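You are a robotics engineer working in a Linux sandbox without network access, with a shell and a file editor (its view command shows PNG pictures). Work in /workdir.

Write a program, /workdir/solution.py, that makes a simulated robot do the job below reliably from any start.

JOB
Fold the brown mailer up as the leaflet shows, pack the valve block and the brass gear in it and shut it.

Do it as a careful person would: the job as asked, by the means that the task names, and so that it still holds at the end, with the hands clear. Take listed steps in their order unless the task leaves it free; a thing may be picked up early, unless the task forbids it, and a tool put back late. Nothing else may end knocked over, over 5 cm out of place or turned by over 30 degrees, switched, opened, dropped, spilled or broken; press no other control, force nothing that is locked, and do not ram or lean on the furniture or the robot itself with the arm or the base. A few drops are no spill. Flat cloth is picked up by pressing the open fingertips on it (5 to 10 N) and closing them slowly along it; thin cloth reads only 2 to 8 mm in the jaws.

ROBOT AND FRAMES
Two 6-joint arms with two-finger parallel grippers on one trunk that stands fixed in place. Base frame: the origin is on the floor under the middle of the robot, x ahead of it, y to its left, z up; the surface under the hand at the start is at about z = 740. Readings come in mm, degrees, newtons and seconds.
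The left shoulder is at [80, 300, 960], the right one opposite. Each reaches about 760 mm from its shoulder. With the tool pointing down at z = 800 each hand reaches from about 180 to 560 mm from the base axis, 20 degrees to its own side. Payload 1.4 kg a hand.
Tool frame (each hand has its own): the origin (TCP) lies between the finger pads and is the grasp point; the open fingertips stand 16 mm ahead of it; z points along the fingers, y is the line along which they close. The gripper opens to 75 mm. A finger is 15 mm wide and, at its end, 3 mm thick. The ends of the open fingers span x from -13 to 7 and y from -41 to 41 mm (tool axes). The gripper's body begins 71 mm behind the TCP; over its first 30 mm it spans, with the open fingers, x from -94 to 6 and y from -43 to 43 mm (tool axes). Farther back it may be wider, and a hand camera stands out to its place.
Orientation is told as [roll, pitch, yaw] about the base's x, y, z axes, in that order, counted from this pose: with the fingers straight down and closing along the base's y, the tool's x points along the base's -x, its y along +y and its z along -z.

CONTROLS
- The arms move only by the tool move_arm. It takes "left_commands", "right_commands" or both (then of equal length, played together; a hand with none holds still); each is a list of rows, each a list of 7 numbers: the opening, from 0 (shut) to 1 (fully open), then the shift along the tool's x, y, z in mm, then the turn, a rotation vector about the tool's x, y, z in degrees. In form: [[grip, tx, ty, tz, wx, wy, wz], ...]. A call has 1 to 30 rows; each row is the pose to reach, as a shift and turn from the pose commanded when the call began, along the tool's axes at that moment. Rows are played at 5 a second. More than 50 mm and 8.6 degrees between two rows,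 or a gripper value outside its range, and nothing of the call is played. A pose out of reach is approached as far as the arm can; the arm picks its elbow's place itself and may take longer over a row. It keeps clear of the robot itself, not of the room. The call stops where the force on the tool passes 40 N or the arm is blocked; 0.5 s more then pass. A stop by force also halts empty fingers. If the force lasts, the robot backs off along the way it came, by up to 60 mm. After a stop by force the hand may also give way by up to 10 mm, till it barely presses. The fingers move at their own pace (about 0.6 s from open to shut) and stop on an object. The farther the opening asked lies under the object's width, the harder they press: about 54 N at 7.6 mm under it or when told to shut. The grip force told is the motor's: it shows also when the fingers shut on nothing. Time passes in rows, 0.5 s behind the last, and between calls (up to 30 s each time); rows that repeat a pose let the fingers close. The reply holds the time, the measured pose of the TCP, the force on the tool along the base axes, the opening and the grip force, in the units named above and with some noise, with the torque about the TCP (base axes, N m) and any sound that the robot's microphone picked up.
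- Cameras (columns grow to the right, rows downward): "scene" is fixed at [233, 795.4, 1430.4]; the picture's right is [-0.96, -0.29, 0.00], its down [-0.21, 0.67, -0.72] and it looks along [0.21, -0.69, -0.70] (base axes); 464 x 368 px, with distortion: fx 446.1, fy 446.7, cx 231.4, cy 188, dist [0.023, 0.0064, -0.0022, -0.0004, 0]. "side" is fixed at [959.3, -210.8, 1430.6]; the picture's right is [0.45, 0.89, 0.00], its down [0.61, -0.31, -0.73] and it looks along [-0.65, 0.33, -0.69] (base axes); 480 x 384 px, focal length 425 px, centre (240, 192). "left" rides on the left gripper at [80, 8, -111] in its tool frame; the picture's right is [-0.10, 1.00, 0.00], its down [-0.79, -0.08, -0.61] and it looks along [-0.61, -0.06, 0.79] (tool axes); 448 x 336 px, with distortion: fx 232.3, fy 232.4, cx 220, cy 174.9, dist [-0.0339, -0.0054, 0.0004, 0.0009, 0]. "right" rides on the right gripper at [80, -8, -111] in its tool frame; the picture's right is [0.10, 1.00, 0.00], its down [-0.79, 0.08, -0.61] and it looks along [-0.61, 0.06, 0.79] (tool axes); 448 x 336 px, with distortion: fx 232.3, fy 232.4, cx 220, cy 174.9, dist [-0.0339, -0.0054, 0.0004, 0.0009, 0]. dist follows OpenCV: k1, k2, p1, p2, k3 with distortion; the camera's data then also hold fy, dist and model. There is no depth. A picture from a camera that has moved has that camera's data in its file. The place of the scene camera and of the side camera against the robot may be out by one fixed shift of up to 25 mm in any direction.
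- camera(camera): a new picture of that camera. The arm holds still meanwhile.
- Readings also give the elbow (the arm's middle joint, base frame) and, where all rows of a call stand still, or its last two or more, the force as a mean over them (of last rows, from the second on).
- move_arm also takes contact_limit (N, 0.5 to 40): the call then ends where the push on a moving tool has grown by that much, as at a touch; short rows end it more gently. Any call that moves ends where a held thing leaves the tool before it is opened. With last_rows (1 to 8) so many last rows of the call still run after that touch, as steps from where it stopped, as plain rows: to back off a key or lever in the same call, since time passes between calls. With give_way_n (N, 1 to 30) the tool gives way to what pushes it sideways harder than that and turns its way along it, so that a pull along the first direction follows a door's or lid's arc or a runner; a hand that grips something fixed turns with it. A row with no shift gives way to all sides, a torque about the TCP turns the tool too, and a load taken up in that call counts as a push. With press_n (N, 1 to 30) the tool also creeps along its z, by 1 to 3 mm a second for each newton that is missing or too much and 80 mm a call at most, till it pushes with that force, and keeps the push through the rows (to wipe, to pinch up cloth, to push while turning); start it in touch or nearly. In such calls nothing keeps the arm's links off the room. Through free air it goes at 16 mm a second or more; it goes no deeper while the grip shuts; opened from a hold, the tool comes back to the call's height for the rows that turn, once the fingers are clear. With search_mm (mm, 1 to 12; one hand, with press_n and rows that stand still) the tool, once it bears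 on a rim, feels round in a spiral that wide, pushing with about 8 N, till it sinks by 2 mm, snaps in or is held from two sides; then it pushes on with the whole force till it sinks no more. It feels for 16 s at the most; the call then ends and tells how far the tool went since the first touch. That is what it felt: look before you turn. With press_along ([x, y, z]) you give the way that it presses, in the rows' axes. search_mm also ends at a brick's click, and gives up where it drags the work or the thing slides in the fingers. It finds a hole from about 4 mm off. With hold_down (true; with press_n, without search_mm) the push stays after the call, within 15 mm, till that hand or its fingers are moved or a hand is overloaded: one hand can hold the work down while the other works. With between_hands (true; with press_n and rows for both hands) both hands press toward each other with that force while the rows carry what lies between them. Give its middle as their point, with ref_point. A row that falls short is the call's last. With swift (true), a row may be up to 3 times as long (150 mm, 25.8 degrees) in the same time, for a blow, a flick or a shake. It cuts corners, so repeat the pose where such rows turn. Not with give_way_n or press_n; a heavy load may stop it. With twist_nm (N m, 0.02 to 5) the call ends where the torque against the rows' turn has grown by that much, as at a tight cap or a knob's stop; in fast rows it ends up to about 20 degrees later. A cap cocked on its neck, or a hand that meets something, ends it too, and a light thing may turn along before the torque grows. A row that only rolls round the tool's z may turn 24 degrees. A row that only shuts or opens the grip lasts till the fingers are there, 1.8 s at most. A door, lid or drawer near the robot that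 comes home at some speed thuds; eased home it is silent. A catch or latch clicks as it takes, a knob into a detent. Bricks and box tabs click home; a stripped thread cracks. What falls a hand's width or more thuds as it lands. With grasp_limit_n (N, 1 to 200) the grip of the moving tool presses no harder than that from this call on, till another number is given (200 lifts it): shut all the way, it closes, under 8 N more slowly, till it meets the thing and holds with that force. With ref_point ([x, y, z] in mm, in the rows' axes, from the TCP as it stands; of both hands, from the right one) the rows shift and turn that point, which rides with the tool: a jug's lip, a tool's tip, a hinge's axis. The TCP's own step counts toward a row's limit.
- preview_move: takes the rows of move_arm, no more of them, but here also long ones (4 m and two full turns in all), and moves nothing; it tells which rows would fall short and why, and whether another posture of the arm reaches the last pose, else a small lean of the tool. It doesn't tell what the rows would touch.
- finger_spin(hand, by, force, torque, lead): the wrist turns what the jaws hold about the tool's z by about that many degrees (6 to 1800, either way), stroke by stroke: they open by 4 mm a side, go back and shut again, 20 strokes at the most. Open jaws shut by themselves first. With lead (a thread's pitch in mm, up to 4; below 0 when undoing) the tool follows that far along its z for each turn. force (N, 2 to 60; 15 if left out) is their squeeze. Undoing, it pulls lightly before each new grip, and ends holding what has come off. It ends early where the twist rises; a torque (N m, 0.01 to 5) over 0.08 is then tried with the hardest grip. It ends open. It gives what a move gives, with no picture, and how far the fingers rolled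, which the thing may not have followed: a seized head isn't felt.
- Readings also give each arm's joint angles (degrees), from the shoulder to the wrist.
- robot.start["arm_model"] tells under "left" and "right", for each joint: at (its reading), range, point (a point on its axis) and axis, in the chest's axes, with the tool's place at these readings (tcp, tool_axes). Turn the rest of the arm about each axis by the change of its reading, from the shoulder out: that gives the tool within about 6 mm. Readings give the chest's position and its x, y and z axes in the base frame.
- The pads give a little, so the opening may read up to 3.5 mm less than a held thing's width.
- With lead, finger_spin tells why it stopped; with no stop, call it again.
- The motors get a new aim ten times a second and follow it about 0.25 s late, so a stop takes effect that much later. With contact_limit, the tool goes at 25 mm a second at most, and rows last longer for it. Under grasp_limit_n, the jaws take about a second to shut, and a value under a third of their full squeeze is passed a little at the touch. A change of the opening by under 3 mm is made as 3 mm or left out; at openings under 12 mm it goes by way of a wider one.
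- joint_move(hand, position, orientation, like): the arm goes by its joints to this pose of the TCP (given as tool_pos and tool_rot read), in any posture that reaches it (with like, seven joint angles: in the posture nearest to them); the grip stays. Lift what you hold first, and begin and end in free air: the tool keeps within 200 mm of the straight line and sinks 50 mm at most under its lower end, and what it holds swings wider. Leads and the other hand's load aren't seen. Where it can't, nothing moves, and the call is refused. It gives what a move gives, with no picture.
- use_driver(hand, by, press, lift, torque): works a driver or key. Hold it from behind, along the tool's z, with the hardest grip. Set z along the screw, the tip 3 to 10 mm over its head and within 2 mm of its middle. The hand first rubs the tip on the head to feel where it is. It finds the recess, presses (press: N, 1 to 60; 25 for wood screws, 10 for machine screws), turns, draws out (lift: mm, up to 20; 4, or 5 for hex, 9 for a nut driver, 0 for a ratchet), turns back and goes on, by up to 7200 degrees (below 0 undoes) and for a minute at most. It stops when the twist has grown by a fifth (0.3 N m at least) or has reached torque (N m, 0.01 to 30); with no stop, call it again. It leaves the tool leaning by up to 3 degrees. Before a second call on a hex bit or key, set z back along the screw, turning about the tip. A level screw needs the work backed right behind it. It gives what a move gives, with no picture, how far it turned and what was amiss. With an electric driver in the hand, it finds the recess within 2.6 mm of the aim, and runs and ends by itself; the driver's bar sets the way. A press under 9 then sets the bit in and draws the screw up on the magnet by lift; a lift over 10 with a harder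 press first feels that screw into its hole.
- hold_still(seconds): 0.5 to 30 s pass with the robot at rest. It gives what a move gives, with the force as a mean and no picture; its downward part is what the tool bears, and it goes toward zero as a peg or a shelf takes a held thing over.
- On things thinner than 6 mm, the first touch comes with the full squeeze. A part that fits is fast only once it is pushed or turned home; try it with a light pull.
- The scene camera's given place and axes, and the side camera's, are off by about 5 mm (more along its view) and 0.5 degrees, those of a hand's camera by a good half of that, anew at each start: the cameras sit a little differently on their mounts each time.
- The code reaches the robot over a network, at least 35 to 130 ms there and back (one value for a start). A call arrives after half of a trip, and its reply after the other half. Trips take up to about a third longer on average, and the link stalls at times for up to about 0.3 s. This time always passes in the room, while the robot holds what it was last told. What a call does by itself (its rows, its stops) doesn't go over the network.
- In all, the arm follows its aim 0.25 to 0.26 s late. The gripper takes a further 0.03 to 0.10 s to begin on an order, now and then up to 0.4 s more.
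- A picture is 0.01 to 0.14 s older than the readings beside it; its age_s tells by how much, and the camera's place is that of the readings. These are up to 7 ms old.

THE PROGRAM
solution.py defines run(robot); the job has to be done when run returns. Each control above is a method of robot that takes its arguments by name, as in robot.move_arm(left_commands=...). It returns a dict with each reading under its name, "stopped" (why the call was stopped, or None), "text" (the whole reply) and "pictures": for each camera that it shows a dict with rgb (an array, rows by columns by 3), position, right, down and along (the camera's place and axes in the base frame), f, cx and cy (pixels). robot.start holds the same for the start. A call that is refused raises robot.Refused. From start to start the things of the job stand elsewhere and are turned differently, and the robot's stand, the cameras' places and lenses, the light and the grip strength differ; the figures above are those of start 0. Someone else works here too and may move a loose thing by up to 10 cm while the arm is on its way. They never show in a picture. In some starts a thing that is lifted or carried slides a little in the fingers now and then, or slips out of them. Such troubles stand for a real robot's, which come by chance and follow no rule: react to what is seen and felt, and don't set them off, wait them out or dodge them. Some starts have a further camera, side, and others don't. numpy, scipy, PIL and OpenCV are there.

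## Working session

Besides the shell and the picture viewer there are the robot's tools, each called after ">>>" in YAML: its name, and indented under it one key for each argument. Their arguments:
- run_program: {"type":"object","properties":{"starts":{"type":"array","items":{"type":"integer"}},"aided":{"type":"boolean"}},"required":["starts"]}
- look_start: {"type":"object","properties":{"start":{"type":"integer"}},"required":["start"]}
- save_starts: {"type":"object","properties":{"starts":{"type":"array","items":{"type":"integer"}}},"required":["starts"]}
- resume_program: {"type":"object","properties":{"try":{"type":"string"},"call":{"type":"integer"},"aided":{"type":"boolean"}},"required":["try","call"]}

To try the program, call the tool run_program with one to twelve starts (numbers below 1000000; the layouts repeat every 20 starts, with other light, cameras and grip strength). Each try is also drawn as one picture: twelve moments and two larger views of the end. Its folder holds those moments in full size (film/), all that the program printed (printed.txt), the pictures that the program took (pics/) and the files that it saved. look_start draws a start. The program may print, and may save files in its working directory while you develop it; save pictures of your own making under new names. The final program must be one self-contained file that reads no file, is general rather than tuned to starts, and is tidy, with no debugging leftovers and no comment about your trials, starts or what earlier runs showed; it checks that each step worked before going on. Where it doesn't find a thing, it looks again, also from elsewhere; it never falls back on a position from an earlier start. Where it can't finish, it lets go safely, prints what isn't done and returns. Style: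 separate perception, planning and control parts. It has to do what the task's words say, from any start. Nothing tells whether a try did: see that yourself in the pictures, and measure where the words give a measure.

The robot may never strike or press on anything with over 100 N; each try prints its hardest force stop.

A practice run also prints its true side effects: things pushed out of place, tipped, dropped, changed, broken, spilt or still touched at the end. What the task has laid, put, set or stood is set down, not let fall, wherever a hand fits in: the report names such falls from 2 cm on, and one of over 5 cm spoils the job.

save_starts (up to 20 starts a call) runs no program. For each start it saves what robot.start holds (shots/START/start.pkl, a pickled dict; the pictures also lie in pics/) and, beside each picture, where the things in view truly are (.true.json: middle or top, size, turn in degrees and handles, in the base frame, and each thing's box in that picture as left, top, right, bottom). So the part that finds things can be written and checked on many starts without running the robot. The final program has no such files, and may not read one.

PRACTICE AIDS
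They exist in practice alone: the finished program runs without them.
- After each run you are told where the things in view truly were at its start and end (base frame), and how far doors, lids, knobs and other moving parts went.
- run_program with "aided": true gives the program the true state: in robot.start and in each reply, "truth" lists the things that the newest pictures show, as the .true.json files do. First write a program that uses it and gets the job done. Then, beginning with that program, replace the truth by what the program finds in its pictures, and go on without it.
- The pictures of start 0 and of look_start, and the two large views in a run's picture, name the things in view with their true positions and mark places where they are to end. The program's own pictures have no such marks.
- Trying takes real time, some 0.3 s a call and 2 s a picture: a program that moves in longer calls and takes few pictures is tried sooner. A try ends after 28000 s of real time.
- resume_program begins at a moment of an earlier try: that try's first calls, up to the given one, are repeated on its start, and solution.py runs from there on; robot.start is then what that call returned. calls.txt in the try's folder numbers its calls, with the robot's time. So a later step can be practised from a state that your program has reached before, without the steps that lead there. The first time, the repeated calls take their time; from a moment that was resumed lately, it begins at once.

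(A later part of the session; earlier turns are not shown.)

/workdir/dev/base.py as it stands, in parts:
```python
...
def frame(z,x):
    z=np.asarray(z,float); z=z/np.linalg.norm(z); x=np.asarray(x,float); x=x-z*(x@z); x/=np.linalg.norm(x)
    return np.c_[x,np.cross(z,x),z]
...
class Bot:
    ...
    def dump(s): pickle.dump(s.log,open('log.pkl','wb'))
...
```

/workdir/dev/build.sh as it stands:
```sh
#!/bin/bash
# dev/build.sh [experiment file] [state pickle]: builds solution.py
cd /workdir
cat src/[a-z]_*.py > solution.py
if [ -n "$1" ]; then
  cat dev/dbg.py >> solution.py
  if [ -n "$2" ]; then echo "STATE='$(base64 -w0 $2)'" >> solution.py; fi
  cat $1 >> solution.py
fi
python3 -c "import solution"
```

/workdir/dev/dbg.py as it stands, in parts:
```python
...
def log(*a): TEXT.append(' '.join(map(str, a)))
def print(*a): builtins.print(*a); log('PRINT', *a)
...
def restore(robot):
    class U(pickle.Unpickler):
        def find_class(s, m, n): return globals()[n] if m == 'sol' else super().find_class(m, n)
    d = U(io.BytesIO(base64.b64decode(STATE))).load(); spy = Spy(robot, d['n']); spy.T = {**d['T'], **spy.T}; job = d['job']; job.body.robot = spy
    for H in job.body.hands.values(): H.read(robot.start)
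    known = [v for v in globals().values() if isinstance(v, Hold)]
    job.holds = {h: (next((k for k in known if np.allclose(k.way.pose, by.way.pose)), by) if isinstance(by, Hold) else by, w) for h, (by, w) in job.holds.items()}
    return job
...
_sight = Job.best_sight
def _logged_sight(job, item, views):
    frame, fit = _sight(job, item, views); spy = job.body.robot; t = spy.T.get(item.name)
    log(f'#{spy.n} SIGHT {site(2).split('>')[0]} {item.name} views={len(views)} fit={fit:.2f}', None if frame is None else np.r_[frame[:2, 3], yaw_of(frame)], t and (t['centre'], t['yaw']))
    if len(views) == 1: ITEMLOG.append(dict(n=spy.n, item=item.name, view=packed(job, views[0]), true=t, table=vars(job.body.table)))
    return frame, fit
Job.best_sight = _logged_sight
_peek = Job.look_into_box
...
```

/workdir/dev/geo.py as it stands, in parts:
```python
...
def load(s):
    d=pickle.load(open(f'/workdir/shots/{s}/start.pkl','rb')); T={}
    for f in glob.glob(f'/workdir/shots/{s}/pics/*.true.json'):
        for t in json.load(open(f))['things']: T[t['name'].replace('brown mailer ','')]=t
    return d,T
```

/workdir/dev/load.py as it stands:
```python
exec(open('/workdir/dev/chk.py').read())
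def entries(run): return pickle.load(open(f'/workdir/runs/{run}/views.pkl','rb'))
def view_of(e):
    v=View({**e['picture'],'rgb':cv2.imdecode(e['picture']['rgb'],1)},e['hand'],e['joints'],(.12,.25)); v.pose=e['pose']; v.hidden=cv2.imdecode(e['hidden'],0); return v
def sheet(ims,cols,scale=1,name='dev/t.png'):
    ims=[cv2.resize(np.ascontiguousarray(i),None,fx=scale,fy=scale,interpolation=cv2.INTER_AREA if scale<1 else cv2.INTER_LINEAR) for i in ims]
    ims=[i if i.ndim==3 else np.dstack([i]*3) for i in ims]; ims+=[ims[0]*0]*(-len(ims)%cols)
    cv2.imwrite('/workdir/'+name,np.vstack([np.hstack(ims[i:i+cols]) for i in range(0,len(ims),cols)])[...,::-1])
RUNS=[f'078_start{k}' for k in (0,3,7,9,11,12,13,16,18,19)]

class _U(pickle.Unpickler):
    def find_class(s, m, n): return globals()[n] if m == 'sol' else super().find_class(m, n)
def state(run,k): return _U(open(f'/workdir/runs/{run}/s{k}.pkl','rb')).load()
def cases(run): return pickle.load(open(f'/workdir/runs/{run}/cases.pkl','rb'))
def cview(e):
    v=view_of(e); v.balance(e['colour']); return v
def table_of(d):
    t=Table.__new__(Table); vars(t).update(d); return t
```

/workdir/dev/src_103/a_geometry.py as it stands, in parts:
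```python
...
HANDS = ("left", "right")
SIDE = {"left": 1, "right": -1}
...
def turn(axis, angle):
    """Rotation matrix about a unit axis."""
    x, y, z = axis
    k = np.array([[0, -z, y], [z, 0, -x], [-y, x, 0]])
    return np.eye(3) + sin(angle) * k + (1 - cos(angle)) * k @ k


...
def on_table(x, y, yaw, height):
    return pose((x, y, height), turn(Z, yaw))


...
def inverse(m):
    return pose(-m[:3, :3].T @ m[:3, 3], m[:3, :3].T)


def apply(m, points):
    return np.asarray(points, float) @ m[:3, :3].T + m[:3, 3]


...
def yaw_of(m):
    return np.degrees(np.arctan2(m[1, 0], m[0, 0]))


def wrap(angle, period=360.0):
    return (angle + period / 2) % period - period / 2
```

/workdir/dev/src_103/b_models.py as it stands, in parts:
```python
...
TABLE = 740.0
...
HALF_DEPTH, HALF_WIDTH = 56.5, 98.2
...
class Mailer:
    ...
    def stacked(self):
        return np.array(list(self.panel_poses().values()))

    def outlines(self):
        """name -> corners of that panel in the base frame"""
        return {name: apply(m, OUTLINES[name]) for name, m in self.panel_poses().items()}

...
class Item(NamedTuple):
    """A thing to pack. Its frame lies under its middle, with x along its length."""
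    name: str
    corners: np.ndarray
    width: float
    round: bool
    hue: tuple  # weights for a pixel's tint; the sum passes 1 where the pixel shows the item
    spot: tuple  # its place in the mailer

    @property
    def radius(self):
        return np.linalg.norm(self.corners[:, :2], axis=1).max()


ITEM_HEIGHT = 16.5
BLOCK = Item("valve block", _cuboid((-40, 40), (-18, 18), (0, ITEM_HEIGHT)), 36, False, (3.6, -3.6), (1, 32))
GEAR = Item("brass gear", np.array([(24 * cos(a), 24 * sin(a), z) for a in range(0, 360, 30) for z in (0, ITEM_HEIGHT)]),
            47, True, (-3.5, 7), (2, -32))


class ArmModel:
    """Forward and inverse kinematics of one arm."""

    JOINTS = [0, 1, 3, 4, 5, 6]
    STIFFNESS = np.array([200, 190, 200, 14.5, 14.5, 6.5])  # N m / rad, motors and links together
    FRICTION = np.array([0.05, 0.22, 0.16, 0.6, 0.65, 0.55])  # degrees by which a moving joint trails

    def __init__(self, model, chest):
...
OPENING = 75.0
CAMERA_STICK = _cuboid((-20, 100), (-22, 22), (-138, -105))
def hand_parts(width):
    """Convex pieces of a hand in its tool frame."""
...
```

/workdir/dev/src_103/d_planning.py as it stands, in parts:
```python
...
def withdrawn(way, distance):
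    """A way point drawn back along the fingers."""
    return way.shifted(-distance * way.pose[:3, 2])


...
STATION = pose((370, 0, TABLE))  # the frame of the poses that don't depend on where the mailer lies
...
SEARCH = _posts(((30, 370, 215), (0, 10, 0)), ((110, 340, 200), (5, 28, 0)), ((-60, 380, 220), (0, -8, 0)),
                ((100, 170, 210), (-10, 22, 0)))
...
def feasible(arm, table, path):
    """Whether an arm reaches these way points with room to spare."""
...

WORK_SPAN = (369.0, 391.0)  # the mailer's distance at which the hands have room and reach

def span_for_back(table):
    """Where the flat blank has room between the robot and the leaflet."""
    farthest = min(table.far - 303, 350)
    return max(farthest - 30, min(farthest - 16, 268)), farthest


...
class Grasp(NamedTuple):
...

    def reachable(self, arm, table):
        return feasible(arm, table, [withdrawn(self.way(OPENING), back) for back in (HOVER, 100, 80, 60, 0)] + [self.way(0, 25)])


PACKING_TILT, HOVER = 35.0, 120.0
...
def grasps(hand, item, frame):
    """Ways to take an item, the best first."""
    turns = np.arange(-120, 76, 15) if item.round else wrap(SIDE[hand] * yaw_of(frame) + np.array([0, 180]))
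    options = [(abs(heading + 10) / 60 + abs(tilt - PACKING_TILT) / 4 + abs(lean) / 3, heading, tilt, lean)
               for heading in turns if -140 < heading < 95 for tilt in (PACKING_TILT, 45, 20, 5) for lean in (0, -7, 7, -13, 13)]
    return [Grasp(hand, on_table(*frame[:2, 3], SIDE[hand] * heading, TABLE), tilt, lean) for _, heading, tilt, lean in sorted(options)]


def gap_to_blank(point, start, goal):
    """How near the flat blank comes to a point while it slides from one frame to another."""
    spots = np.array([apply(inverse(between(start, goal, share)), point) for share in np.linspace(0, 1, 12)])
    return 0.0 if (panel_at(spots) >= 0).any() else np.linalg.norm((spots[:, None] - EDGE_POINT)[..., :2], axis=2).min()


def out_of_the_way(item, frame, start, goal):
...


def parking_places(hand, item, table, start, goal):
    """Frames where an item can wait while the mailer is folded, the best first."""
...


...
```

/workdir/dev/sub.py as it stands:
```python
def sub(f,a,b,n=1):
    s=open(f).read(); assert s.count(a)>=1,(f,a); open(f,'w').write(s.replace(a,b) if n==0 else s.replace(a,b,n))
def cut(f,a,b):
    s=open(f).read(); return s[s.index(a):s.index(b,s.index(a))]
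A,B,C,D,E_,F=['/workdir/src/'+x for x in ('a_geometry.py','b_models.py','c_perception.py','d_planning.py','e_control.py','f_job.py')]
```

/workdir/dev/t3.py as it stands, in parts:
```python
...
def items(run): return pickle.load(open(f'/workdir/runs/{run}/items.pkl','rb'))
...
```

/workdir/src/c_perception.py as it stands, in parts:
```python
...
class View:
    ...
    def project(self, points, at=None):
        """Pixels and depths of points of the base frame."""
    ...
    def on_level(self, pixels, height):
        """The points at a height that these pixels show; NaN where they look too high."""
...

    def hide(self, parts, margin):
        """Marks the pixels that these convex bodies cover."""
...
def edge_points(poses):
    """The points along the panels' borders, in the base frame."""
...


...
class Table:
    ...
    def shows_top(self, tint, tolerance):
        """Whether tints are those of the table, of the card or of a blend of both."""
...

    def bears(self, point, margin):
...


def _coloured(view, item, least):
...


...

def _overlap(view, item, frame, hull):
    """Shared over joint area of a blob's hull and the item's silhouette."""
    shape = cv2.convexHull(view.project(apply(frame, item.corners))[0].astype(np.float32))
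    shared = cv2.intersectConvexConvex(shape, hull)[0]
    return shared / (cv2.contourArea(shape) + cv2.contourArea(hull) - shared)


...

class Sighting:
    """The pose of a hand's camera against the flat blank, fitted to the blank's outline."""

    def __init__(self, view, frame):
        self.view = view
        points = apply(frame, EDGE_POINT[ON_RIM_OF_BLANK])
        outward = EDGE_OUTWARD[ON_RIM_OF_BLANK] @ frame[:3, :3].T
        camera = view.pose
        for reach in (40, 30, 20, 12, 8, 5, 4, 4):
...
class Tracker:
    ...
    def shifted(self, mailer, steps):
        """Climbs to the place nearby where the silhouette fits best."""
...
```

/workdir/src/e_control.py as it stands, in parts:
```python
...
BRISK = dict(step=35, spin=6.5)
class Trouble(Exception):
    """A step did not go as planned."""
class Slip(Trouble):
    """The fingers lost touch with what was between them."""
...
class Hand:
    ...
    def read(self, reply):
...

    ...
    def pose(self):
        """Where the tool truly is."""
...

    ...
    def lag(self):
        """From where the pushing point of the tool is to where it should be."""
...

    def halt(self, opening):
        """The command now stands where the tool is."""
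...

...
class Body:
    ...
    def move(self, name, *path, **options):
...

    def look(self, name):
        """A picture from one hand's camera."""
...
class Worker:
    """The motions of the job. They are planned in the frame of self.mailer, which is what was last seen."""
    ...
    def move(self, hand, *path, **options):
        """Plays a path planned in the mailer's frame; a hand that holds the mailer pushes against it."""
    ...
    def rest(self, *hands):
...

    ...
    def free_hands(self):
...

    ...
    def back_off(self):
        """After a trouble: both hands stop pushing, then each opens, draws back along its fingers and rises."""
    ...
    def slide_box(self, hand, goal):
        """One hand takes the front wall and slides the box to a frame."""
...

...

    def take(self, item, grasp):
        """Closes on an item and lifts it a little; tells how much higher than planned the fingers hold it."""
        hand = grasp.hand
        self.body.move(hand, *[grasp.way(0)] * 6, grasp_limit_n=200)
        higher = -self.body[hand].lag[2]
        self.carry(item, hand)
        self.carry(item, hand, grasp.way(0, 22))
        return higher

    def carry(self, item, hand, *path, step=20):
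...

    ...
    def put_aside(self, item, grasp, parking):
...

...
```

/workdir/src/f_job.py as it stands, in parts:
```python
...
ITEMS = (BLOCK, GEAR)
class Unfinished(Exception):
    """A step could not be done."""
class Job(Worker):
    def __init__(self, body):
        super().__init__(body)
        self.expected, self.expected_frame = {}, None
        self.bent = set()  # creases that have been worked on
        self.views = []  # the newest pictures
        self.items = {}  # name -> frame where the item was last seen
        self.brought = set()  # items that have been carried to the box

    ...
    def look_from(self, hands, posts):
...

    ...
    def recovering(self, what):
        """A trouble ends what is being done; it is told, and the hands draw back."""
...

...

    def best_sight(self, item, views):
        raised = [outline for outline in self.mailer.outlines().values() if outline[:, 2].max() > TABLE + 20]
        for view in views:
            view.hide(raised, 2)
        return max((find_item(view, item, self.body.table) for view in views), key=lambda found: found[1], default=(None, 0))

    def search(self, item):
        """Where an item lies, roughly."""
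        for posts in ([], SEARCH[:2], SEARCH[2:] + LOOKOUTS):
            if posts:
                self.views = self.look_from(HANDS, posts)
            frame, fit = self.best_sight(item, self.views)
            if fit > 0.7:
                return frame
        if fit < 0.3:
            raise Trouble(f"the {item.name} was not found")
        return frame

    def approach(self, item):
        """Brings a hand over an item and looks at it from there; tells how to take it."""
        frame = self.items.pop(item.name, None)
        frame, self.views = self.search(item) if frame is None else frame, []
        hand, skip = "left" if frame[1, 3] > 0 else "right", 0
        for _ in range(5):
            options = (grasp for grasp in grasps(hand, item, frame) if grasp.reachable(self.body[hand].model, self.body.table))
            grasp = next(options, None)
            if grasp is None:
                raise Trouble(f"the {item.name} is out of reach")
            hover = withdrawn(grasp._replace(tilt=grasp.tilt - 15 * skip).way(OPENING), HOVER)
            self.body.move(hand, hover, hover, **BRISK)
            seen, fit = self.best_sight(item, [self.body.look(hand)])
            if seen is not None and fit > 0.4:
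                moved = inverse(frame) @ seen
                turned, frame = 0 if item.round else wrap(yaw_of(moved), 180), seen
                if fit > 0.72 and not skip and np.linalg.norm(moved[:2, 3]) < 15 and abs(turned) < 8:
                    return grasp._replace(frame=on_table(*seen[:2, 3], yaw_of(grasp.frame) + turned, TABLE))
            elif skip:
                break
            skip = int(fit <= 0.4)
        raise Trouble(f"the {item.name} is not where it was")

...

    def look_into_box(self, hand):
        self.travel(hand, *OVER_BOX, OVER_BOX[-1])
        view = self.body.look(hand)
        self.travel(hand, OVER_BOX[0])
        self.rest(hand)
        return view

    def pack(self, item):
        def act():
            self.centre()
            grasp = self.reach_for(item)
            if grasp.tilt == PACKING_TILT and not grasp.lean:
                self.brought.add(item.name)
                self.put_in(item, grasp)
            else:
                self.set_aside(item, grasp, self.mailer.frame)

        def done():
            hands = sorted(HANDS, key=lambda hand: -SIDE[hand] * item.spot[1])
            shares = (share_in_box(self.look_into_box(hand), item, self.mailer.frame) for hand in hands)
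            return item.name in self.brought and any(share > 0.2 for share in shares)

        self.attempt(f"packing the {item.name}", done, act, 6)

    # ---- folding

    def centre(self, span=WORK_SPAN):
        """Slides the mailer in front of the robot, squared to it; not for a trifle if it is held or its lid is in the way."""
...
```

View /workdir/pics/gear2.png

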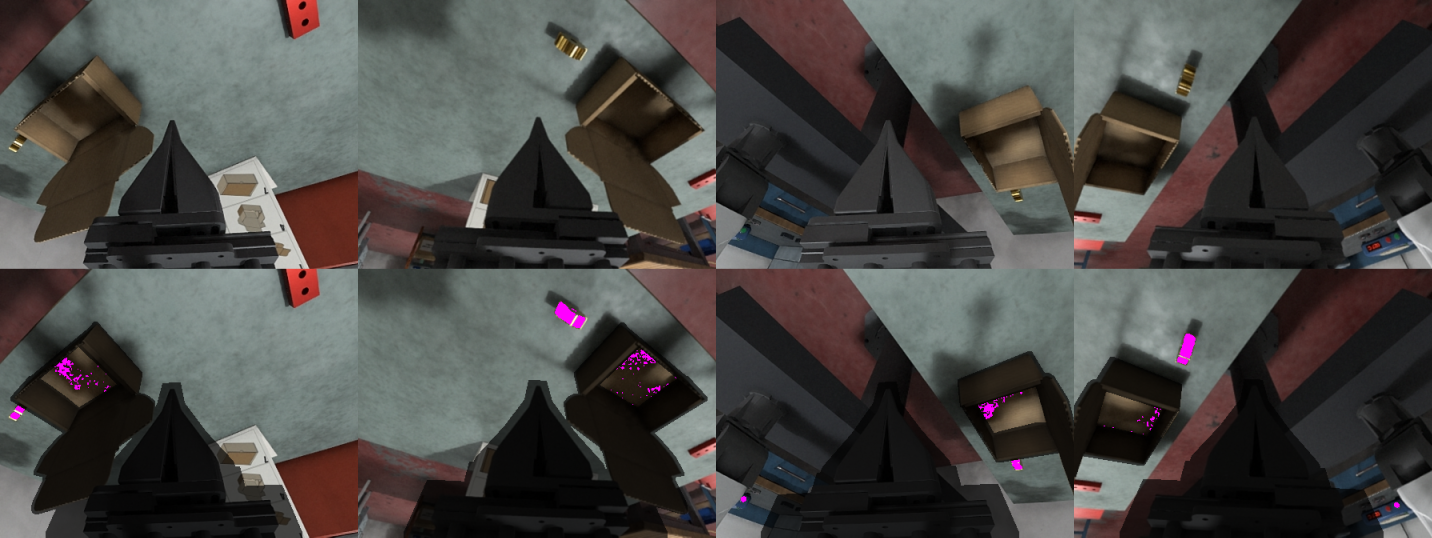

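```bash
cd /workdir && sed -n 1,97p src/b_models.py; sed -n 165,213p src/b_models.py; grep -n "def on_front_wall" -A8 src/d_planning.py; ls runs/*/items.pkl | wc -l
```

```text
# ======================================================================
# Models of the mailer and of the robot
# ======================================================================
# The mailer's frame lies in the middle of its floor panel, on the table:
# u (x) points to the lid, v (y) to the left, z up.

TABLE = 740.0
CARD = 3.0
HALF_DEPTH, HALF_WIDTH = 56.5, 98.2
WALL = 62.7
EAR_HINGE, EAR = 95.0, 52.0
LID, HALF_LID = 109.8, 86.7


def _mirrored(half):
    return half + [(u, -v) for u, v in reversed(half)]


def _blank():
    """name -> (parent, point on the crease, crease axis, outline in the flat blank)"""
    d, top = HALF_DEPTH, HALF_DEPTH + WALL
    front = [(-110.2, 0.1), (-113, 7), (-119.9, 10), (-119.9, 95), (-d, 95)]
    tuck = [(229, 82.6), (268.5, 82.6), (276.5, 78.7), (282.5, 72.5), (286.2, 62)]
    panels = {
        "floor": (None, None, None, _mirrored([(-d, HALF_WIDTH), (d, HALF_WIDTH)])),
        "front": ("floor", (-d, 0), Y, _mirrored(front)),
        "back": ("floor", (d, 0), -Y, _mirrored([(d, 95), (top, 95)])),
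        "lid": ("back", (top, 0), -Y, _mirrored([(top, HALF_LID), (229, HALF_LID)])),
        "tuck": ("lid", (229, 0), -Y, _mirrored(tuck)),
    }
    ear = [(59.5, 95), (59.5, 147.5), (101.3, 147.5), (116.3, 122.8), (117.3, 95)]
    wing = [(121, HALF_LID), (124.2, 100), (135.2, 115.8), (149.2, 128.8), (169.2, 141.2), (204.5, 141.2), (222.6, HALF_LID)]
    outer = [(-58, HALF_WIDTH), (-58, 161.4), (58, 161.4), (58, HALF_WIDTH)]
    rim = [(-54.3, 161.4), (-54.3, 168.1), (54.3, 168.1), (54.3, 161.4)]
    edge = [(51.4, 229.3), (40.5, 229.3), (38, 232.3), (22, 232.3), (19.5, 229.3)]
    inner = [(-53.9, 168.1), (53.9, 168.1)] + edge + [(-u, v) for u, v in reversed(edge)]
    for hand, s in SIDE.items():
        for name, parent, hinge, outline in (
                ("front ear", "front", EAR_HINGE, [(-u, v) for u, v in ear]),
                ("back ear", "back", EAR_HINGE, ear),
                ("wing", "lid", HALF_LID, wing),
                ("outer", "floor", HALF_WIDTH, outer),
                ("rim", f"{hand} outer", 161.4, rim),
                ("inner", f"{hand} rim", 168.1, inner)):
            panels[f"{hand} {name}"] = (parent, (0, s * hinge), s * X, [(u, s * v) for u, v in outline])
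    return panels


PANELS = _blank()
SIDE_PARTS = ("outer", "rim", "inner")
CREASES = [name for name in PANELS if name != "floor"]
OUTLINES = {name: np.array([(u, v, CARD / 2) for u, v in p[3]]) for name, p in PANELS.items()}


class Mailer:
    """Where the mailer lies and how far each crease is folded; tipped, it rests on its back wall."""

    def __init__(self, frame, angles=None, tipped=False):
        self.frame, self.tipped = frame, tipped
        self.angles = dict.fromkeys(CREASES, 0.0)
        self.angles.update(angles or {})

    def folded(self, angles):
        return Mailer(self.frame, {**self.angles, **angles}, self.tipped)

    def moved(self, change):
        """change: u, v and yaw, then, if given, the angle of each crease"""
        angles = {name: self.angles[name] + more for name, more in zip(CREASES, change[3:])}
        return Mailer(self.frame @ on_table(*change[:3], 0), {**self.angles, **angles}, self.tipped)

    def crease_motion(self, name):
        _, point, axis, _ = PANELS[name]
        return pose_about(np.array([*point, CARD / 2]), turn(axis, self.angles[name]))

    def panel_poses(self):
        """name -> motion that takes the flat blank's points of that panel to the base frame"""
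        poses = {"floor": self.frame @ inverse(self.crease_motion("back")) if self.tipped else self.frame}
        for name in CREASES:
            poses[name] = poses[PANELS[name][0]] @ self.crease_motion(name)
        return poses

    def stacked(self):
        return np.array(list(self.panel_poses().values()))

    def outlines(self):
        """name -> corners of that panel in the base frame"""
        return {name: apply(m, OUTLINES[name]) for name, m in self.panel_poses().items()}

    def height(self, panel):
        """How far a panel reaches up from the table."""
        return self.outlines()[panel][:, 2].max() - TABLE


def _cuboid(x, y, z):
    return np.array([(a, b, c) for a in x for b in y for c in z], float)




class Calibration:
    """How an arm and its camera truly stand against what the motors read.

    The errors are six joint offsets, the camera's shift and turn on its mount, and the shift and turn of the arm's base.
    """

    USUAL = np.r_[0, 1.1, 0.25, 0.35, 0, 0, np.zeros(6), 0, 0, 0, 0, -1.15, 0]
    SPREAD = np.r_[0.4, 0.3, 0.3, 2.5, 1.8, 2.2, 2.2, 2.2, 2.5, 0.16, 0.16, 0.16, 2.5, 2.5, 2.5, 0.12, 0.2, 0.12]
    SAG = np.array([0, 0, 0, 0.003, 0.006, 0])
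    WEIGHT_AT = np.array([-30.0, 0, -110])

    def __init__(self, model, errors=USUAL):
        self.model, self.errors = model, errors
        read, true = (model.chain(model.middle + offsets)[0][:3, 3] for offsets in (0, errors[:6]))
        self.base = pose(read) @ small_motion(errors[12:]) @ pose(-true)

    def offsets(self, joints):
        """True joint angles less those read."""
        tool, points, axes = self.model.chain(joints)
        return self.errors[:6] + self.SAG * (np.cross(apply(tool, self.WEIGHT_AT) - points, -Z) * axes).sum(1)

    def correction(self, joints):
        """The motion from the tool's pose as read to its true pose."""
        return self.base @ self.model.chain(joints + self.offsets(joints))[0] @ inverse(self.model.chain(joints)[0])

    def camera(self, joints, reported):
        return self.correction(joints) @ reported @ small_motion(self.errors[6:12])


# Sections through a finger: z in the tool's frame, x of its sloping back, thickness.
FINGER = [(16, -5, 3), (-10, -26, 6), (-37, -50, 17), (-58, -90, 28), (-71, -90, 29)]
TIP = np.array([0.5, 0.0, 16.0])
PALM = np.array([6.0, 0.0, -58.7])
OPENING = 75.0
CAMERA_STICK = _cuboid((-20, 100), (-22, 22), (-138, -105))


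def hand_parts(width):
    """Convex pieces of a hand in its tool frame."""
    parts = []
    for s in (1, -1):
        sections = [_cuboid((back, 6), (s * width / 2, s * (width / 2 + thick)), (z,)) for z, back, thick in FINGER]
        parts += [np.vstack(pair) for pair in zip(sections, sections[1:])]
    return parts + [_cuboid((-90, 6), (-30, 30), (-71, -61)), _cuboid((-94, 6), (-45, 45), (-101, -71)),
                    _cuboid((-73, -13), (-30, 30), (-200, -101))]


405:def on_front_wall(opening):
406-    return fingertip_at((-HALF_DEPTH, 25, 38), finger_attitude(-90, 30, 0), opening, 0)
407-
408-
409-def at_wing(angle):
410-    """The near finger pushes the wing round; the far one comes up behind the lid and bears against it."""
411-    panel, lever = lid_panel("left wing", wing=angle), 36
412-    rot = finger_attitude(-90, np.interp(angle, (0, 60, 115), (52, 58, 76)), 0)
413-    place = apply(panel, (LID_ROOT + 50, HALF_LID + lever, -np.interp(angle, (0, 90), (5, 0))))
80
```

```bash
cd /workdir && rm -rf dev/src_105 && cp -r src dev/src_105 && cat > dev/e1.py <<'E'
exec(open('dev/sub.py').read())
sub(B,'''    """A thing to pack. Its frame lies under its middle, with x along its length."""''','''    """A thing to pack, as it rests. Its frame lies under its middle, with x along its length."""''')
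sub(B,'''        return np.linalg.norm(self.corners[:, :2], axis=1).max()
''','''        return np.linalg.norm(self.corners[:, :2], axis=1).max()

    @property
    def height(self):
        return self.corners[:, 2].max()

    @property
    def standing(self):
        return self.height > ITEM_HEIGHT

    def stances(self):
        """Lying, and on edge or on end, as a slip may leave it."""
        turns = [turn(X, 90)] + ([] if self.round else [turn(Y, 90) @ turn(X, 90)])
        shapes = [(self.corners - ITEM_HEIGHT / 2 * Z) @ rot.T for rot in turns]
        return [self] + [self._replace(corners=shape - shape[:, 2].min() * Z, width=ITEM_HEIGHT, round=False) for shape in shapes]
''')
sub(C,cut(C,'def _overlap','class Sighting'),'''def _patches(view, item, table):
    """Hulls of the patches of an item's colour on the table, with none, some or all of the glare beside them."""
    coloured, bright, hulls = _coloured(view, item, 1), view.rgb[..., :2].min(2), {}
    for glare in (255, 240, 1.4 * np.median(bright[view.hidden == 0])):
        glaring = (bright > glare) & (view.cardness < 0.3) & (view.hidden == 0)
        count, labels = cv2.connectedComponents(cv2.morphologyEx((coloured | glaring).astype(np.uint8), cv2.MORPH_CLOSE, np.ones((3, 3))))
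        for label in np.flatnonzero(np.bincount(labels[coloured], minlength=count)[1:] > 25) + 1:
            patch = (labels == label).astype(np.uint8)
            hull = cv2.convexHull(cv2.findNonZero(patch)).astype(np.float32)
            spots = view.on_level(hull, TABLE + ITEM_HEIGHT / 2)
            if not np.isfinite(spots).all() or np.ptp(spots, axis=0).max() > 4 * item.radius or cv2.contourArea(hull) < 20:
                continue
            around = (cv2.dilate(patch, np.ones((15, 15))) > cv2.dilate(patch, np.ones((7, 7)))) & (view.hidden == 0)
            if table.shows_top(view.tint[around], 0.1).sum() > 0.6 * around.sum() and table.bears(spots.mean(0), 5):
                hulls[hull.tobytes()] = hull
    return hulls.values()


class Sight(NamedTuple):
    """How well an item's shape fits a picture (1 at best), and in which stance and frame."""
    fit: float = 0.0
    item: Item = None
    frame: np.ndarray = None


def _fitted(view, item, hull):
    """Where the item's silhouette shares most of its area with a hull; one that stands has to fit clearly better."""
    def miss(x):
        shape = cv2.convexHull(view.project(apply(on_table(*x, TABLE), item.corners))[0].astype(np.float32))
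        shared = cv2.intersectConvexConvex(shape, hull)[0]
        return 1 - shared / (cv2.contourArea(shape) + cv2.contourArea(hull) - shared)

    m = cv2.moments(hull)
    middle = view.on_level((m["m10"] / m["m00"], m["m01"] / m["m00"]), TABLE + item.height / 2)[0, :2]
    start = min((np.r_[middle, yaw] for yaw in range(0, 180, 10)), key=miss)
    fit = minimize(miss, start, method="Nelder-Mead",
                   options=dict(initial_simplex=start + np.vstack([np.zeros(3), 3 * np.eye(3)]), xatol=0.3, fatol=0.005))
    return Sight(1 - fit.fun - 0.08 * item.standing, item, on_table(*fit.x, TABLE))


def find_item(views, item, table):
    """The best sight of an item in these pictures."""
    sights = (_fitted(view, stance, hull) for view in views for hull in _patches(view, item, table) for stance in item.stances())
    return max(sights, key=lambda sight: sight.fit, default=Sight())


''')
E
python3 dev/e1.py; cat > dev/t5.py <<'E'
exec(open('/workdir/dev/load.py').read())
import time,re
R=[]
t0=time.time()
for f in sorted(glob.glob('runs/*/items.pkl')):
    run=f.split('/')[1]
    if int(run[:3])<85: continue
    L=open(f'runs/{run}/log.txt').read()
    for e in pickle.load(open(f,'rb')):
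        if e['item']=='box' or not e['true']: continue
        item=GEAR if 'gear' in e['item'] else BLOCK; v=cview(e['view']); T=table_of(e['table'])
        S=[[_fitted(v,s,h) for h in _patches(v,item,T)] for s in item.stances()]
        best=[max(x,key=lambda s:s.fit,default=Sight()) for x in S]
        m=re.search(rf"#{e['n']} SIGHT (\w+).*?fit=([\d.]+)",L)
        b=max(best,key=lambda s:s.fit); err=np.linalg.norm(b.frame[:2,3]-e['true']['centre'][:2]) if b.fit else -1
        R.append((run,e['n'],m[1],item.name[0],e['true']['centre'][2],float(m[2]),best[0].fit,max(s.fit for s in best[1:]),err, yaw_of(b.frame) if b.fit else 0,e['true']['yaw']))
print(len(R),time.time()-t0)
pickle.dump(R,open('/tmp/R.pkl','wb'))
for r in R:
    if r[7]>r[6]-0.02 and r[7]>0 or abs(r[5]-r[6])>0.08 and r[0]!='105_start49' or r[4]>750: print(*[f'{x:.2f}' if isinstance(x,float) else x for x in r])
print([round(r[6],2) for r in R if r[0]=='105_start49' and r[1]>430][:8])
A=np.array([(r[5],r[6],r[7],r[8]) for r in R if r[2]=='approach' and r[4]<750]); np.set_printoptions(precision=2)
print(np.percentile(np.c_[A,A[:,1]-A[:,2]],(1,5,50,95,99),axis=0))
E
python3 dev/t5.py
```

```text
545 30.663896322250366
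085_start9 510 approach b 748.00 0.71 0.74 0.80 12.94 97.35 56.00
085_start9 512 approach b 748.00 0.72 0.76 0.81 13.55 69.92 56.00
085_start9 514 approach b 748.00 0.75 0.95 0.71 2.96 18.71 56.00
091_start6 64 approach b 748.00 0.83 0.91 0.67 1.23 9.53 -164.00
091_start8 409 approach b 748.00 0.82 0.92 0.66 2.71 4.83 174.00
095_start15 80 reach_for b 748.00 0.82 0.92 0.55 0.88 13.97 -127.00
095_start15 513 reach_for b 748.00 0.84 0.93 0.45 1.95 11.10 -141.00
095_start16 448 approach b 748.00 0.82 0.90 0.65 5.55 5.18 -133.00
098_start15 80 reach_for b 748.00 0.83 0.93 0.56 1.07 15.62 -127.00
100_start4 415 approach b 748.00 0.77 0.92 0.68 2.23 9.25 -6.00
101_start25 390 reach_for b 748.00 0.81 0.93 0.56 0.87 24.70 174.00
101_start25 392 reach_for b 748.00 0.84 0.94 0.47 0.60 18.09 174.00
101_start31 405 approach b 748.00 0.79 0.88 0.64 1.39 8.99 87.00
102_start36 498 approach b 748.00 0.81 0.94 0.68 3.03 9.14 -178.00
105_start52 466 approach b 764.00 0.00 0.00 0.00 -1 0 -84.00
105_start52 468 approach b 764.00 0.17 0.17 0.20 263.98 168.15 -84.00
105_start52 514 approach b 764.00 0.76 0.76 0.85 2.58 83.88 -84.00
105_start52 516 reach_for b 764.00 0.00 0.00 0.00 -1 0 -84.00
105_start52 518 reach_for b 764.00 0.00 0.00 0.00 -1 0 -84.00
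105_start52 545 approach b 764.00 0.43 0.43 0.82 3.25 51.59 -134.00
105_start52 547 approach b 764.00 0.50 0.51 0.81 2.87 37.28 -134.00
105_start52 549 approach b 764.00 0.44 0.44 0.79 2.89 39.28 -134.00
105_start52 551 approach b 764.00 0.44 0.44 0.77 2.99 38.33 -134.00
105_start52 553 approach b 764.00 0.45 0.45 0.81 2.84 38.66 -134.00
105_start52 579 approach b 764.00 0.44 0.44 0.83 1.87 50.95 -134.00
105_start52 581 approach b 764.00 0.50 0.51 0.81 1.95 37.66 -134.00
105_start52 583 approach b 764.00 0.45 0.45 0.79 2.88 39.02 -134.00
105_start52 585 approach b 764.00 0.45 0.45 0.79 2.95 38.33 -134.00
105_start52 587 approach b 764.00 0.45 0.45 0.80 3.20 38.51 -134.00
105_start52 613 approach b 764.00 0.44 0.44 0.81 2.33 51.33 -134.00
105_start52 615 approach b 764.00 0.51 0.52 0.82 2.49 37.82 -134.00
105_start52 617 approach b 764.00 0.45 0.45 0.79 3.11 38.73 -134.00
105_start52 619 approach b 764.00 0.44 0.44 0.78 3.55 38.29 -134.00
105_start52 621 approach b 764.00 0.44 0.44 0.78 3.56 37.93 -134.00
[np.float64(0.92), np.float64(0.92), np.float64(0.91), np.float64(0.92), np.float64(0.92), np.float64(0.93), np.float64(0.92), np.float64(0.92)]
[[0.68 0.81 0.56 0.24 0.17]
 [0.71 0.85 0.57 0.45 0.22]
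 [0.89 0.93 0.62 2.04 0.26]
 [0.98 0.98 0.7  3.96 0.4 ]
 [0.98 0.98 0.74 5.59 0.41]]
```

```bash
cd /workdir && cat > dev/e1.py <<'E'
exec(open('dev/sub.py').read())
sub(C,'''for glare in (255, 240, 1.4 * np.median(bright[view.hidden == 0])):''','''for glare in (255, 240, 210, 180):''')
E
python3 dev/e1.py; python3 dev/t5.py | grep -v "105_start52 [56][45-9]"; python3 - <<'E'
import pickle,numpy as np
R=pickle.load(open('/tmp/R.pkl','rb'))
for r in R:
    if r[4]<750 and (r[8]>5.5 or r[6]<0.75): print(*[f'{x:.2f}' if isinstance(x,float) else x for x in r])
E
```

```text
545 33.73272180557251
085_start9 510 approach b 748.00 0.71 0.94 0.68 2.68 9.87 56.00
085_start9 512 approach b 748.00 0.72 0.95 0.69 3.25 9.71 56.00
085_start9 514 approach b 748.00 0.75 0.94 0.69 3.00 9.14 56.00
085_start9 517 reach_for b 748.00 0.76 0.91 0.49 4.96 16.85 56.00
091_start9 514 reach_for b 748.00 0.81 0.94 0.47 2.10 17.58 55.00
095_start15 80 reach_for b 748.00 0.82 0.91 0.53 0.67 9.20 -127.00
098_start15 80 reach_for b 748.00 0.83 0.91 0.54 0.75 9.50 -127.00
100_start18 395 reach_for b 748.00 0.77 0.85 0.43 1.41 22.08 -104.00
101_start25 390 reach_for b 748.00 0.81 0.90 0.54 0.85 24.79 174.00
101_start36 441 reach_for b 748.00 0.78 0.91 0.54 2.25 16.65 -178.00
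102_start36 498 approach b 748.00 0.81 0.90 0.65 3.07 9.06 -178.00
105_start42 45 approach v 748.00 0.85 0.94 0.57 1.08 16.17 17.00
105_start52 466 approach b 764.00 0.00 0.00 0.00 -1 0 -84.00
105_start52 468 approach b 764.00 0.17 0.17 0.20 263.98 168.15 -84.00
105_start52 514 approach b 764.00 0.76 0.76 0.85 2.58 83.88 -84.00
105_start52 516 reach_for b 764.00 0.00 0.00 0.00 -1 0 -84.00
105_start52 518 reach_for b 764.00 0.00 0.00 0.00 -1 0 -84.00
105_start52 613 approach b 764.00 0.44 0.44 0.81 2.33 51.33 -134.00
105_start52 615 approach b 764.00 0.51 0.51 0.81 2.58 36.82 -134.00
105_start52 617 approach b 764.00 0.45 0.45 0.79 3.11 38.73 -134.00
105_start52 619 approach b 764.00 0.44 0.44 0.78 3.55 38.29 -134.00
105_start52 621 approach b 764.00 0.44 0.44 0.78 3.56 37.93 -134.00
[np.float64(0.86), np.float64(0.87), np.float64(0.85), np.float64(0.84), np.float64(0.84), np.float64(0.85), np.float64(0.86), np.float64(0.86)]
[[0.68 0.81 0.56 0.24 0.22]
 [0.71 0.84 0.57 0.44 0.22]
 [0.89 0.92 0.62 2.11 0.26]
 [0.98 0.98 0.68 3.91 0.4 ]
 [0.98 0.98 0.72 5.18 0.41]]
085_start16 64 approach b 748.00 0.87 0.87 0.62 5.60 4.09 -133.00
095_start4 47 reach_for v 748.00 0.43 0.43 0.31 9.22 47.47 -144.00
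095_start4 49 reach_for v 748.00 0.29 0.29 0.25 10.42 51.10 -144.00
```

```bash
cd /workdir && cat > dev/e1.py <<'E'
exec(open('dev/sub.py').read())
sub(D,'''    def reachable(self, arm, table):
        return feasible(arm, table, [withdrawn(self.way(OPENING), back) for back in (HOVER, 100, 80, 60, 0)] + [self.way(0, 25)])
''','''    def reachable(self, arm, table, mailer):
        path = [withdrawn(self.way(OPENING), back) for back in (HOVER, 100, 80, 60, 30, 0)] + [self.way(0, 25)]
        return all(clear_of(mailer, way) for way in path) and feasible(arm, table, path)
''')
sub(D,'''WORK_SPAN = (369.0''','''def clear_of(mailer, way):
    """Whether a hand keeps off the borders of the mailer's raised panels."""
    borders = edge_points(mailer.stacked())
    borders = apply(inverse(way.pose), borders[borders[:, 2] > TABLE + 10])
    return not any(((borders > part.min(0) - 6) & (borders < part.max(0) + 6)).all(1).any()
                   for part in hand_parts(way.opening) + [CAMERA_STICK])


WORK_SPAN = (369.0''')
sub(D,'''def gap_to_blank(''','''def tipping(item, grasp):
    """The fingers come down astride the top of an item that stands, and one pushes it over toward free space."""
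    way, across = grasp.way(50, 0.6 * item.height), grasp.frame[:3, 1]
    free = apply(STATION, (50, SIDE[grasp.hand] * 320, 0)) - grasp.frame[:3, 3]
    return [withdrawn(way, 35), way, way] + [way.shifted(np.copysign(44, across @ free) * across)] * 3


def gap_to_blank(''')
sub(E_,'''    def take(self, item, grasp):''','''    def lay_down(self, item, grasp):
        path = tipping(item, grasp)
        self.body.move(grasp.hand, path[0], step=25)
        self.body.move(grasp.hand, *path, step=6)
        self.body.move(grasp.hand, withdrawn(path[-1], 70), **BRISK)

    def take(self, item, grasp):''')
sub(F,'''self.items = {}  # name -> frame where the item was last seen''','''self.sights = {}  # name -> how that item was last seen''')
sub(F,cut(F,'    def best_sight','    def look_into_box'),'''    def best_sight(self, item, views):
        """Shaded card has the colour of brass, so the folded mailer is left out of the pictures."""
        for view in views:
            view.hide(self.mailer.outlines().values() if self.bent else [], 2)
        return find_item(views, item, self.body.table)

    def search(self, item):
        """Where an item rests, roughly."""
        for posts in ([], SEARCH[:2], SEARCH[2:] + LOOKOUTS):
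            if self.sights.get(item.name, Sight()).fit < 0.7:
                self.views = self.look_from(HANDS, posts) if posts else self.views
                sights = self.sights.get(item.name, Sight()), self.best_sight(item, self.views)
                self.sights[item.name] = max(sights, key=lambda sight: sight.fit)
        if self.sights[item.name].fit < 0.3:
            raise Trouble(f"the {item.name} was not found")
        return self.sights[item.name]

    def first_reachable(self, options):
        return next((grasp for grasp in options if grasp.reachable(self.body[grasp.hand].model, self.body.table, self.mailer)), None)

    def approach(self, item):
        """Brings a hand over an item and looks at it from there; tells its stance and how to take it."""
        known, skip = self.search(item), 0
        hand, self.views, self.sights[item.name] = "left" if known.frame[1, 3] > 0 else "right", [], Sight()
        for _ in range(5):
            grasp = self.first_reachable(grasps(hand, known.item, known.frame))
            if grasp is None:
                raise Trouble(f"the {item.name} is out of reach")
            hover = withdrawn(grasp._replace(tilt=grasp.tilt - 15 * skip).way(OPENING), HOVER)
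            self.body.move(hand, hover, hover, **BRISK)
            seen = self.best_sight(item, [self.body.look(hand)])
            if seen.fit > 0.4:
                moved = inverse(known.frame) @ seen.frame
                turned = 0 if seen.item.round else wrap(yaw_of(moved), 180)
                alike = seen.item.height == known.item.height and np.linalg.norm(moved[:2, 3]) < 15 and abs(turned) < 8
                if alike and seen.fit > 0.68 and not skip:
                    return seen.item, grasp._replace(frame=on_table(*seen.frame[:2, 3], yaw_of(grasp.frame) + turned, TABLE))
                known = seen
            elif skip:
                break
            skip = int(seen.fit <= 0.4)
        raise Trouble(f"the {item.name} is not where it was")

    def reach_for(self, item):
        """Brings the open fingers down on either side of an item, making sure on the way that it is still there."""
        stance, grasp = self.approach(item)
        if stance.standing:
            self.lay_down(stance, grasp)
            raise Trouble(f"the {item.name} stood on edge and had to be laid down first")
        hand, way = grasp.hand, grasp.way(min(item.width + 28, OPENING))
        for stage, pace in ((withdrawn(way, 35), dict(step=25)), (way, dict(step=6, contact_limit=18))):
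            self.body.move(hand, stage, stage, **pace)
            seen = self.best_sight(item, [self.body.look(hand)])
            if seen.fit > 0.5 and np.linalg.norm((seen.frame - grasp.frame)[:2, 3]) > 8:
                raise Trouble(f"the {item.name} has been moved")
        if self.body[hand].lag[2] < -7:
            raise Trouble(f"a finger came down on the {item.name}")
        return grasp

    def set_aside(self, item, grasp, goal):
        frames = parking_places(grasp.hand, item, self.body.table, self.mailer.frame, goal)
        parking = self.first_reachable(grasp._replace(frame=frame) for frame in frames)
        if parking is None:
            raise Trouble(f"there is no room for the {item.name}")
        self.put_aside(item, grasp, parking)
        self.rest(grasp.hand)

    def make_room(self):
        """Items that lie where the blank or the hands will pass are set aside."""
        surveyed, goal = self.views, on_table(np.mean(span_for_back(self.body.table)), 0, 0, TABLE)
        for item in ITEMS:
            self.views = surveyed
            for _ in range(8):
                with self.recovering(f"setting the {item.name} aside"):
                    if out_of_the_way(item, self.search(item).frame, self.mailer.frame, goal):
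                        break
                    self.set_aside(item, self.reach_for(item), goal)
                self.views = []
            else:
                raise Unfinished(f"the {item.name} could not be set aside")

''')
sub(F,'''            self.centre()
            grasp = self.reach_for(item)
            if grasp.tilt == PACKING_TILT and not grasp.lean:
''','''            self.centre()
            aside = apply(inverse(self.mailer.frame), self.search(item).frame[:3, 3])[1]
            crowded = abs(aside) < HALF_WIDTH + item.radius + 45
            if crowded:
                self.slide_box("right" if aside > 0 else "left", self.mailer.frame @ pose(np.copysign(75, -aside) * Y))
                self.free_hands()
            grasp = self.reach_for(item)
            if grasp.tilt == PACKING_TILT and not grasp.lean and not crowded:
''')
sub(F,'''    def pack(self, item):
''','''    def pack(self, item):
        """An item that lies close to the box, or can only be taken awkwardly, is first set aside."""
''')
sub(F,'''done, act, 6)

    # ---- folding''','''done, act, 8)

    # ---- folding''')
G='dev/dbg.py'
sub(G,'''    frame, fit = _sight(job, item, views); spy''','''    sight = _sight(job, item, views); frame, fit = sight.frame, sight.fit; spy''')
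sub(G,'''fit={fit:.2f}', None''','''fit={fit:.2f}', sight.item and sight.item.height, None''')
sub(G,'''    return frame, fit
''','''    return sight
''')
sub(G,'''    known = [v for v''','''    if not hasattr(job, 'sights'): job.sights = {i.name: Sight(1, i, job.items[i.name]) for i in ITEMS if i.name in job.items}
    known = [v for v''')
E
python3 dev/e1.py; cat > dev/x50.py <<'E'
FIRST, LAST = 10, 11
_restore = restore
def restore(robot):
    job = _restore(robot); job.sights.pop(GEAR.name); job.brought.add(GEAR.name)
    for H in job.body.hands.values(): H.halt(min(H.width, OPENING)); H.adrift = True
    job.back_off(); return job
E
dev/build.sh dev/x50.py runs/105_start52/s10.pkl; sed -n 417,422p runs/105_start52/calls.txt | cut -c1-150
```

```text
417 819.2 s move_arm
418 822.0 s move_arm
419 824.2 s move_arm
420 825.3 s move_arm
421 826.3 s move_arm
422 827.9 s move_arm
```

```bash
cd /workdir && cat > dev/e1.py <<'E'
exec(open('dev/sub.py').read())
sub(F,cut(F,'    def search','    def first_reachable'),'''    def search(self, item):
        """Where an item rests, roughly."""
        best = self.sights.get(item.name, Sight())
        for posts in ([], SEARCH[:2], SEARCH[2:] + LOOKOUTS):
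            if best.fit < 0.7:
                self.views = self.look_from(HANDS, posts) if posts else self.views
                best = max(best, self.best_sight(item, self.views), key=lambda sight: sight.fit)
        if best.fit < 0.3:
            raise Trouble(f"the {item.name} was not found")
        self.sights[item.name] = best
        return best

''')
sub(F,'''        known, skip = self.search(item), 0
        hand, self.views, self.sights[item.name] = "left" if known.frame[1, 3] > 0 else "right", [], Sight()
''','''        known = self.search(item)
        self.views, self.sights[item.name] = [], Sight()
        hand, skip = "left" if known.frame[1, 3] > 0 else "right", 0
''')
E
python3 dev/e1.py; dev/build.sh dev/x50.py runs/105_start52/s10.pkl
```

```text
(no output)
```

>>> resume_program:
  try: "105_start52"
  call: 419
  aided: true

```text
start 52: the program ran to its end; ended at 979 s after 114 calls; force stops 0; side effects: none; picture: runs/106_start52/film.png
truly, at the start (base frame, mm): brown mailer middle [424.0, 66.0, 741.0], turned -86.0 degrees; valve block middle [588.0, 263.0, 748.0], turned 150.0 degrees; brown mailer inside top [428.0, 67.0, 743.0], turned -86.0 degrees; brass gear middle [579.0, -185.0, 748.0], turned -55.0 degrees; brown mailer left wall top middle [414.0, 231.0, 741.0], turned to 0.0 degrees (shut 90.0, open 0.0); brown mailer left front ear middle [330.0, 180.0, 741.0], turned to -0.0 degrees (shut 90.0, open 0.0); brown mailer left inner wall middle [411.0, 265.0, 741.0], turned to 0.0 degrees (shut 90.0, open 0.0); brown mailer left outer wall middle [416.0, 196.0, 741.0], turned to -0.0 degrees (shut 90.0, open 0.0); brown mailer left back ear middle [503.0, 192.0, 741.0], turned to 0.0 degrees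 (shut 90.0, open 0.0); brown mailer front wall middle [337.0, 61.0, 741.0], turned to 0.0 degrees (shut 90.0, open 0.0); brown mailer back wall middle [512.0, 72.0, 741.0], turned to -0.0 degrees (shut 90.0, open 0.0); brown mailer left lid wing middle [592.0, 188.0, 741.0], turned to 0.0 degrees (shut 90.0, open 0.0); brown mailer lid middle [599.0, 78.0, 741.0], turned to -0.0 degrees (shut 90.0, open 0.0); brown mailer right front ear middle [346.0, -59.0, 741.0], turned to -0.0 degrees (shut 90.0, open 0.0); brown mailer right outer wall middle [433.0, -63.0, 741.0], turned to -0.0 degrees (shut 90.0, open 0.0); brown mailer right back ear middle [519.0, -48.0, 741.0], turned to 0.0 degrees (shut 90.0, open 0.0)
truly, at the end (base frame, mm): brown mailer middle [388.0, 3.0, 741.0], turned -88.0 degrees; valve block middle [387.0, 40.0, 751.0], turned -179.0 degrees; brown mailer inside top [392.0, 3.0, 743.0], turned -88.0 degrees; brass gear middle [383.0, -28.0, 751.0], turned -87.0 degrees; brown mailer left lid wing middle [441.0, 115.0, 860.0], turned to -0.5 degrees (shut 90.0, open 0.0); brown mailer right lid wing middle [448.0, -105.0, 860.0], turned to -0.3 degrees (shut 90.0, open 0.0); brown mailer left wall top middle [385.0, 98.0, 805.0], turned to 89.7 degrees (shut 90.0, open 0.0); brown mailer right wall top middle [391.0, -92.0, 804.0], turned to 91.3 degrees (shut 90.0, open 0.0); brown mailer left front ear middle [353.0, 97.0, 772.0], turned to 89.5 degrees (shut 90.0, open 0.0); brown mailer left outer wall middle [385.0, 102.0, 773.0], turned to 89.6 degrees (shut 90.0, open 0.0); brown mailer right front ear middle [360.0, -93.0, 772.0], turned to 89.5 degrees (shut 90.0, open 0.0); brown mailer left inner wall middle [385.0, 94.0, 774.0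], turned to 89.6 degrees (shut 90.0, open 0.0); brown mailer right outer wall middle [391.0, -95.0, 773.0], turned to 89.6 degrees (shut 90.0, open 0.0); brown mailer right inner wall middle [391.0, -88.0, 773.0], turned to 88.0 degrees (shut 90.0, open 0.0); brown mailer left back ear middle [416.0, 99.0, 772.0], turned to 89.5 degrees (shut 90.0, open 0.0); brown mailer right back ear middle [423.0, -91.0, 772.0], turned to 89.5 degrees (shut 90.0, open 0.0)
truly, parts that move: brown mailer left wall top turns from 90 (shut) to 0 (open) degrees: 0 at the start, 0 to 92.2 on the way, 89.7 at the end; brown mailer left front ear turns from 90 (shut) to 0 (open) degrees: -0 at the start, -69.7 to 172 on the way, 89.5 at the end; brown mailer left inner wall turns from 90 (shut) to 0 (open) degrees: 0 at the start, 0 to 107 on the way, 89.6 at the end; brown mailer left outer wall turns from 90 (shut) to 0 (open) degrees: -0 at the start, -0 to 90.4 on the way, 89.6 at the end; brown mailer left back ear turns from 90 (shut) to 0 (open) degrees: 0 at the start, 0 to 156.8 on the way, 89.5 at the end; brown mailer front wall turns from 90 (shut) to 0 (open) degrees: 0 at the start, 0 to 158.8 on the way, 89.4 at the end; brown mailer back wall turns from 90 (shut) to 0 (open) degrees: -0 at the start, -0 to 91.3 on the way, 90.2 at the end; brown mailer left lid wing turns from 90 (shut) to 0 (open) degrees: 0 at the start, -0.5 to 0 on the way, -0.5 at the end
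packing the brass gear: the brass gear stood on edge and had to be laid down first
388.2 3.0 y1.8 t0
```

```bash
cd /workdir && cat > dev/x51.py <<'E'
FIRST, LAST = 10, 11
PLAN = {GEAR.name: [(128, 75, 0, 0), (150, 60, 25, 0), (190, 50, -30, 0), (118, 85, 0, 0)],
        BLOCK.name: [(122, 80, 0, 0), (200, 40, 62, 0), (220, 50, 70, -40), (150, 80, 0, -70), (112, 85, 0, 0)]}
_put_in = Worker.put_in
def put_in(self, item, grasp):
    if not PLAN[item.name]: return _put_in(self, item, grasp)
    v, z, lean, heading = PLAN[item.name].pop(0); hand = grasp.hand
    self.take(item, grasp)
    at = lambda v, lean: grasp._replace(frame=self.mailer.frame @ on_table(-12, SIDE[hand] * v, SIDE[hand] * heading, 0), lean=lean, tilt=35 if abs(lean) < 40 else 0)
    self.carry(item, hand, at(240, 0).way(0, z + 20), at(v, lean).way(0, z))
    log('DROP', item.name, v, z, lean, heading)
    self.body.move(hand, *[self.body[hand].aim._replace(opening=75)] * 4)
    raise Slip('dropped')
Worker.put_in = put_in
_attempt = Job.attempt
Job.attempt = lambda self, what, done, act, tries=3, passable=None: _attempt(self, what, done, act, 20 if 'pack' in what else tries, passable)
E
dev/build.sh dev/x51.py runs/105_start42/s10.pkl; grep "=== 10" runs/105_start42/log.txt
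```

```text
=== 10 gear call 372 t=779
```

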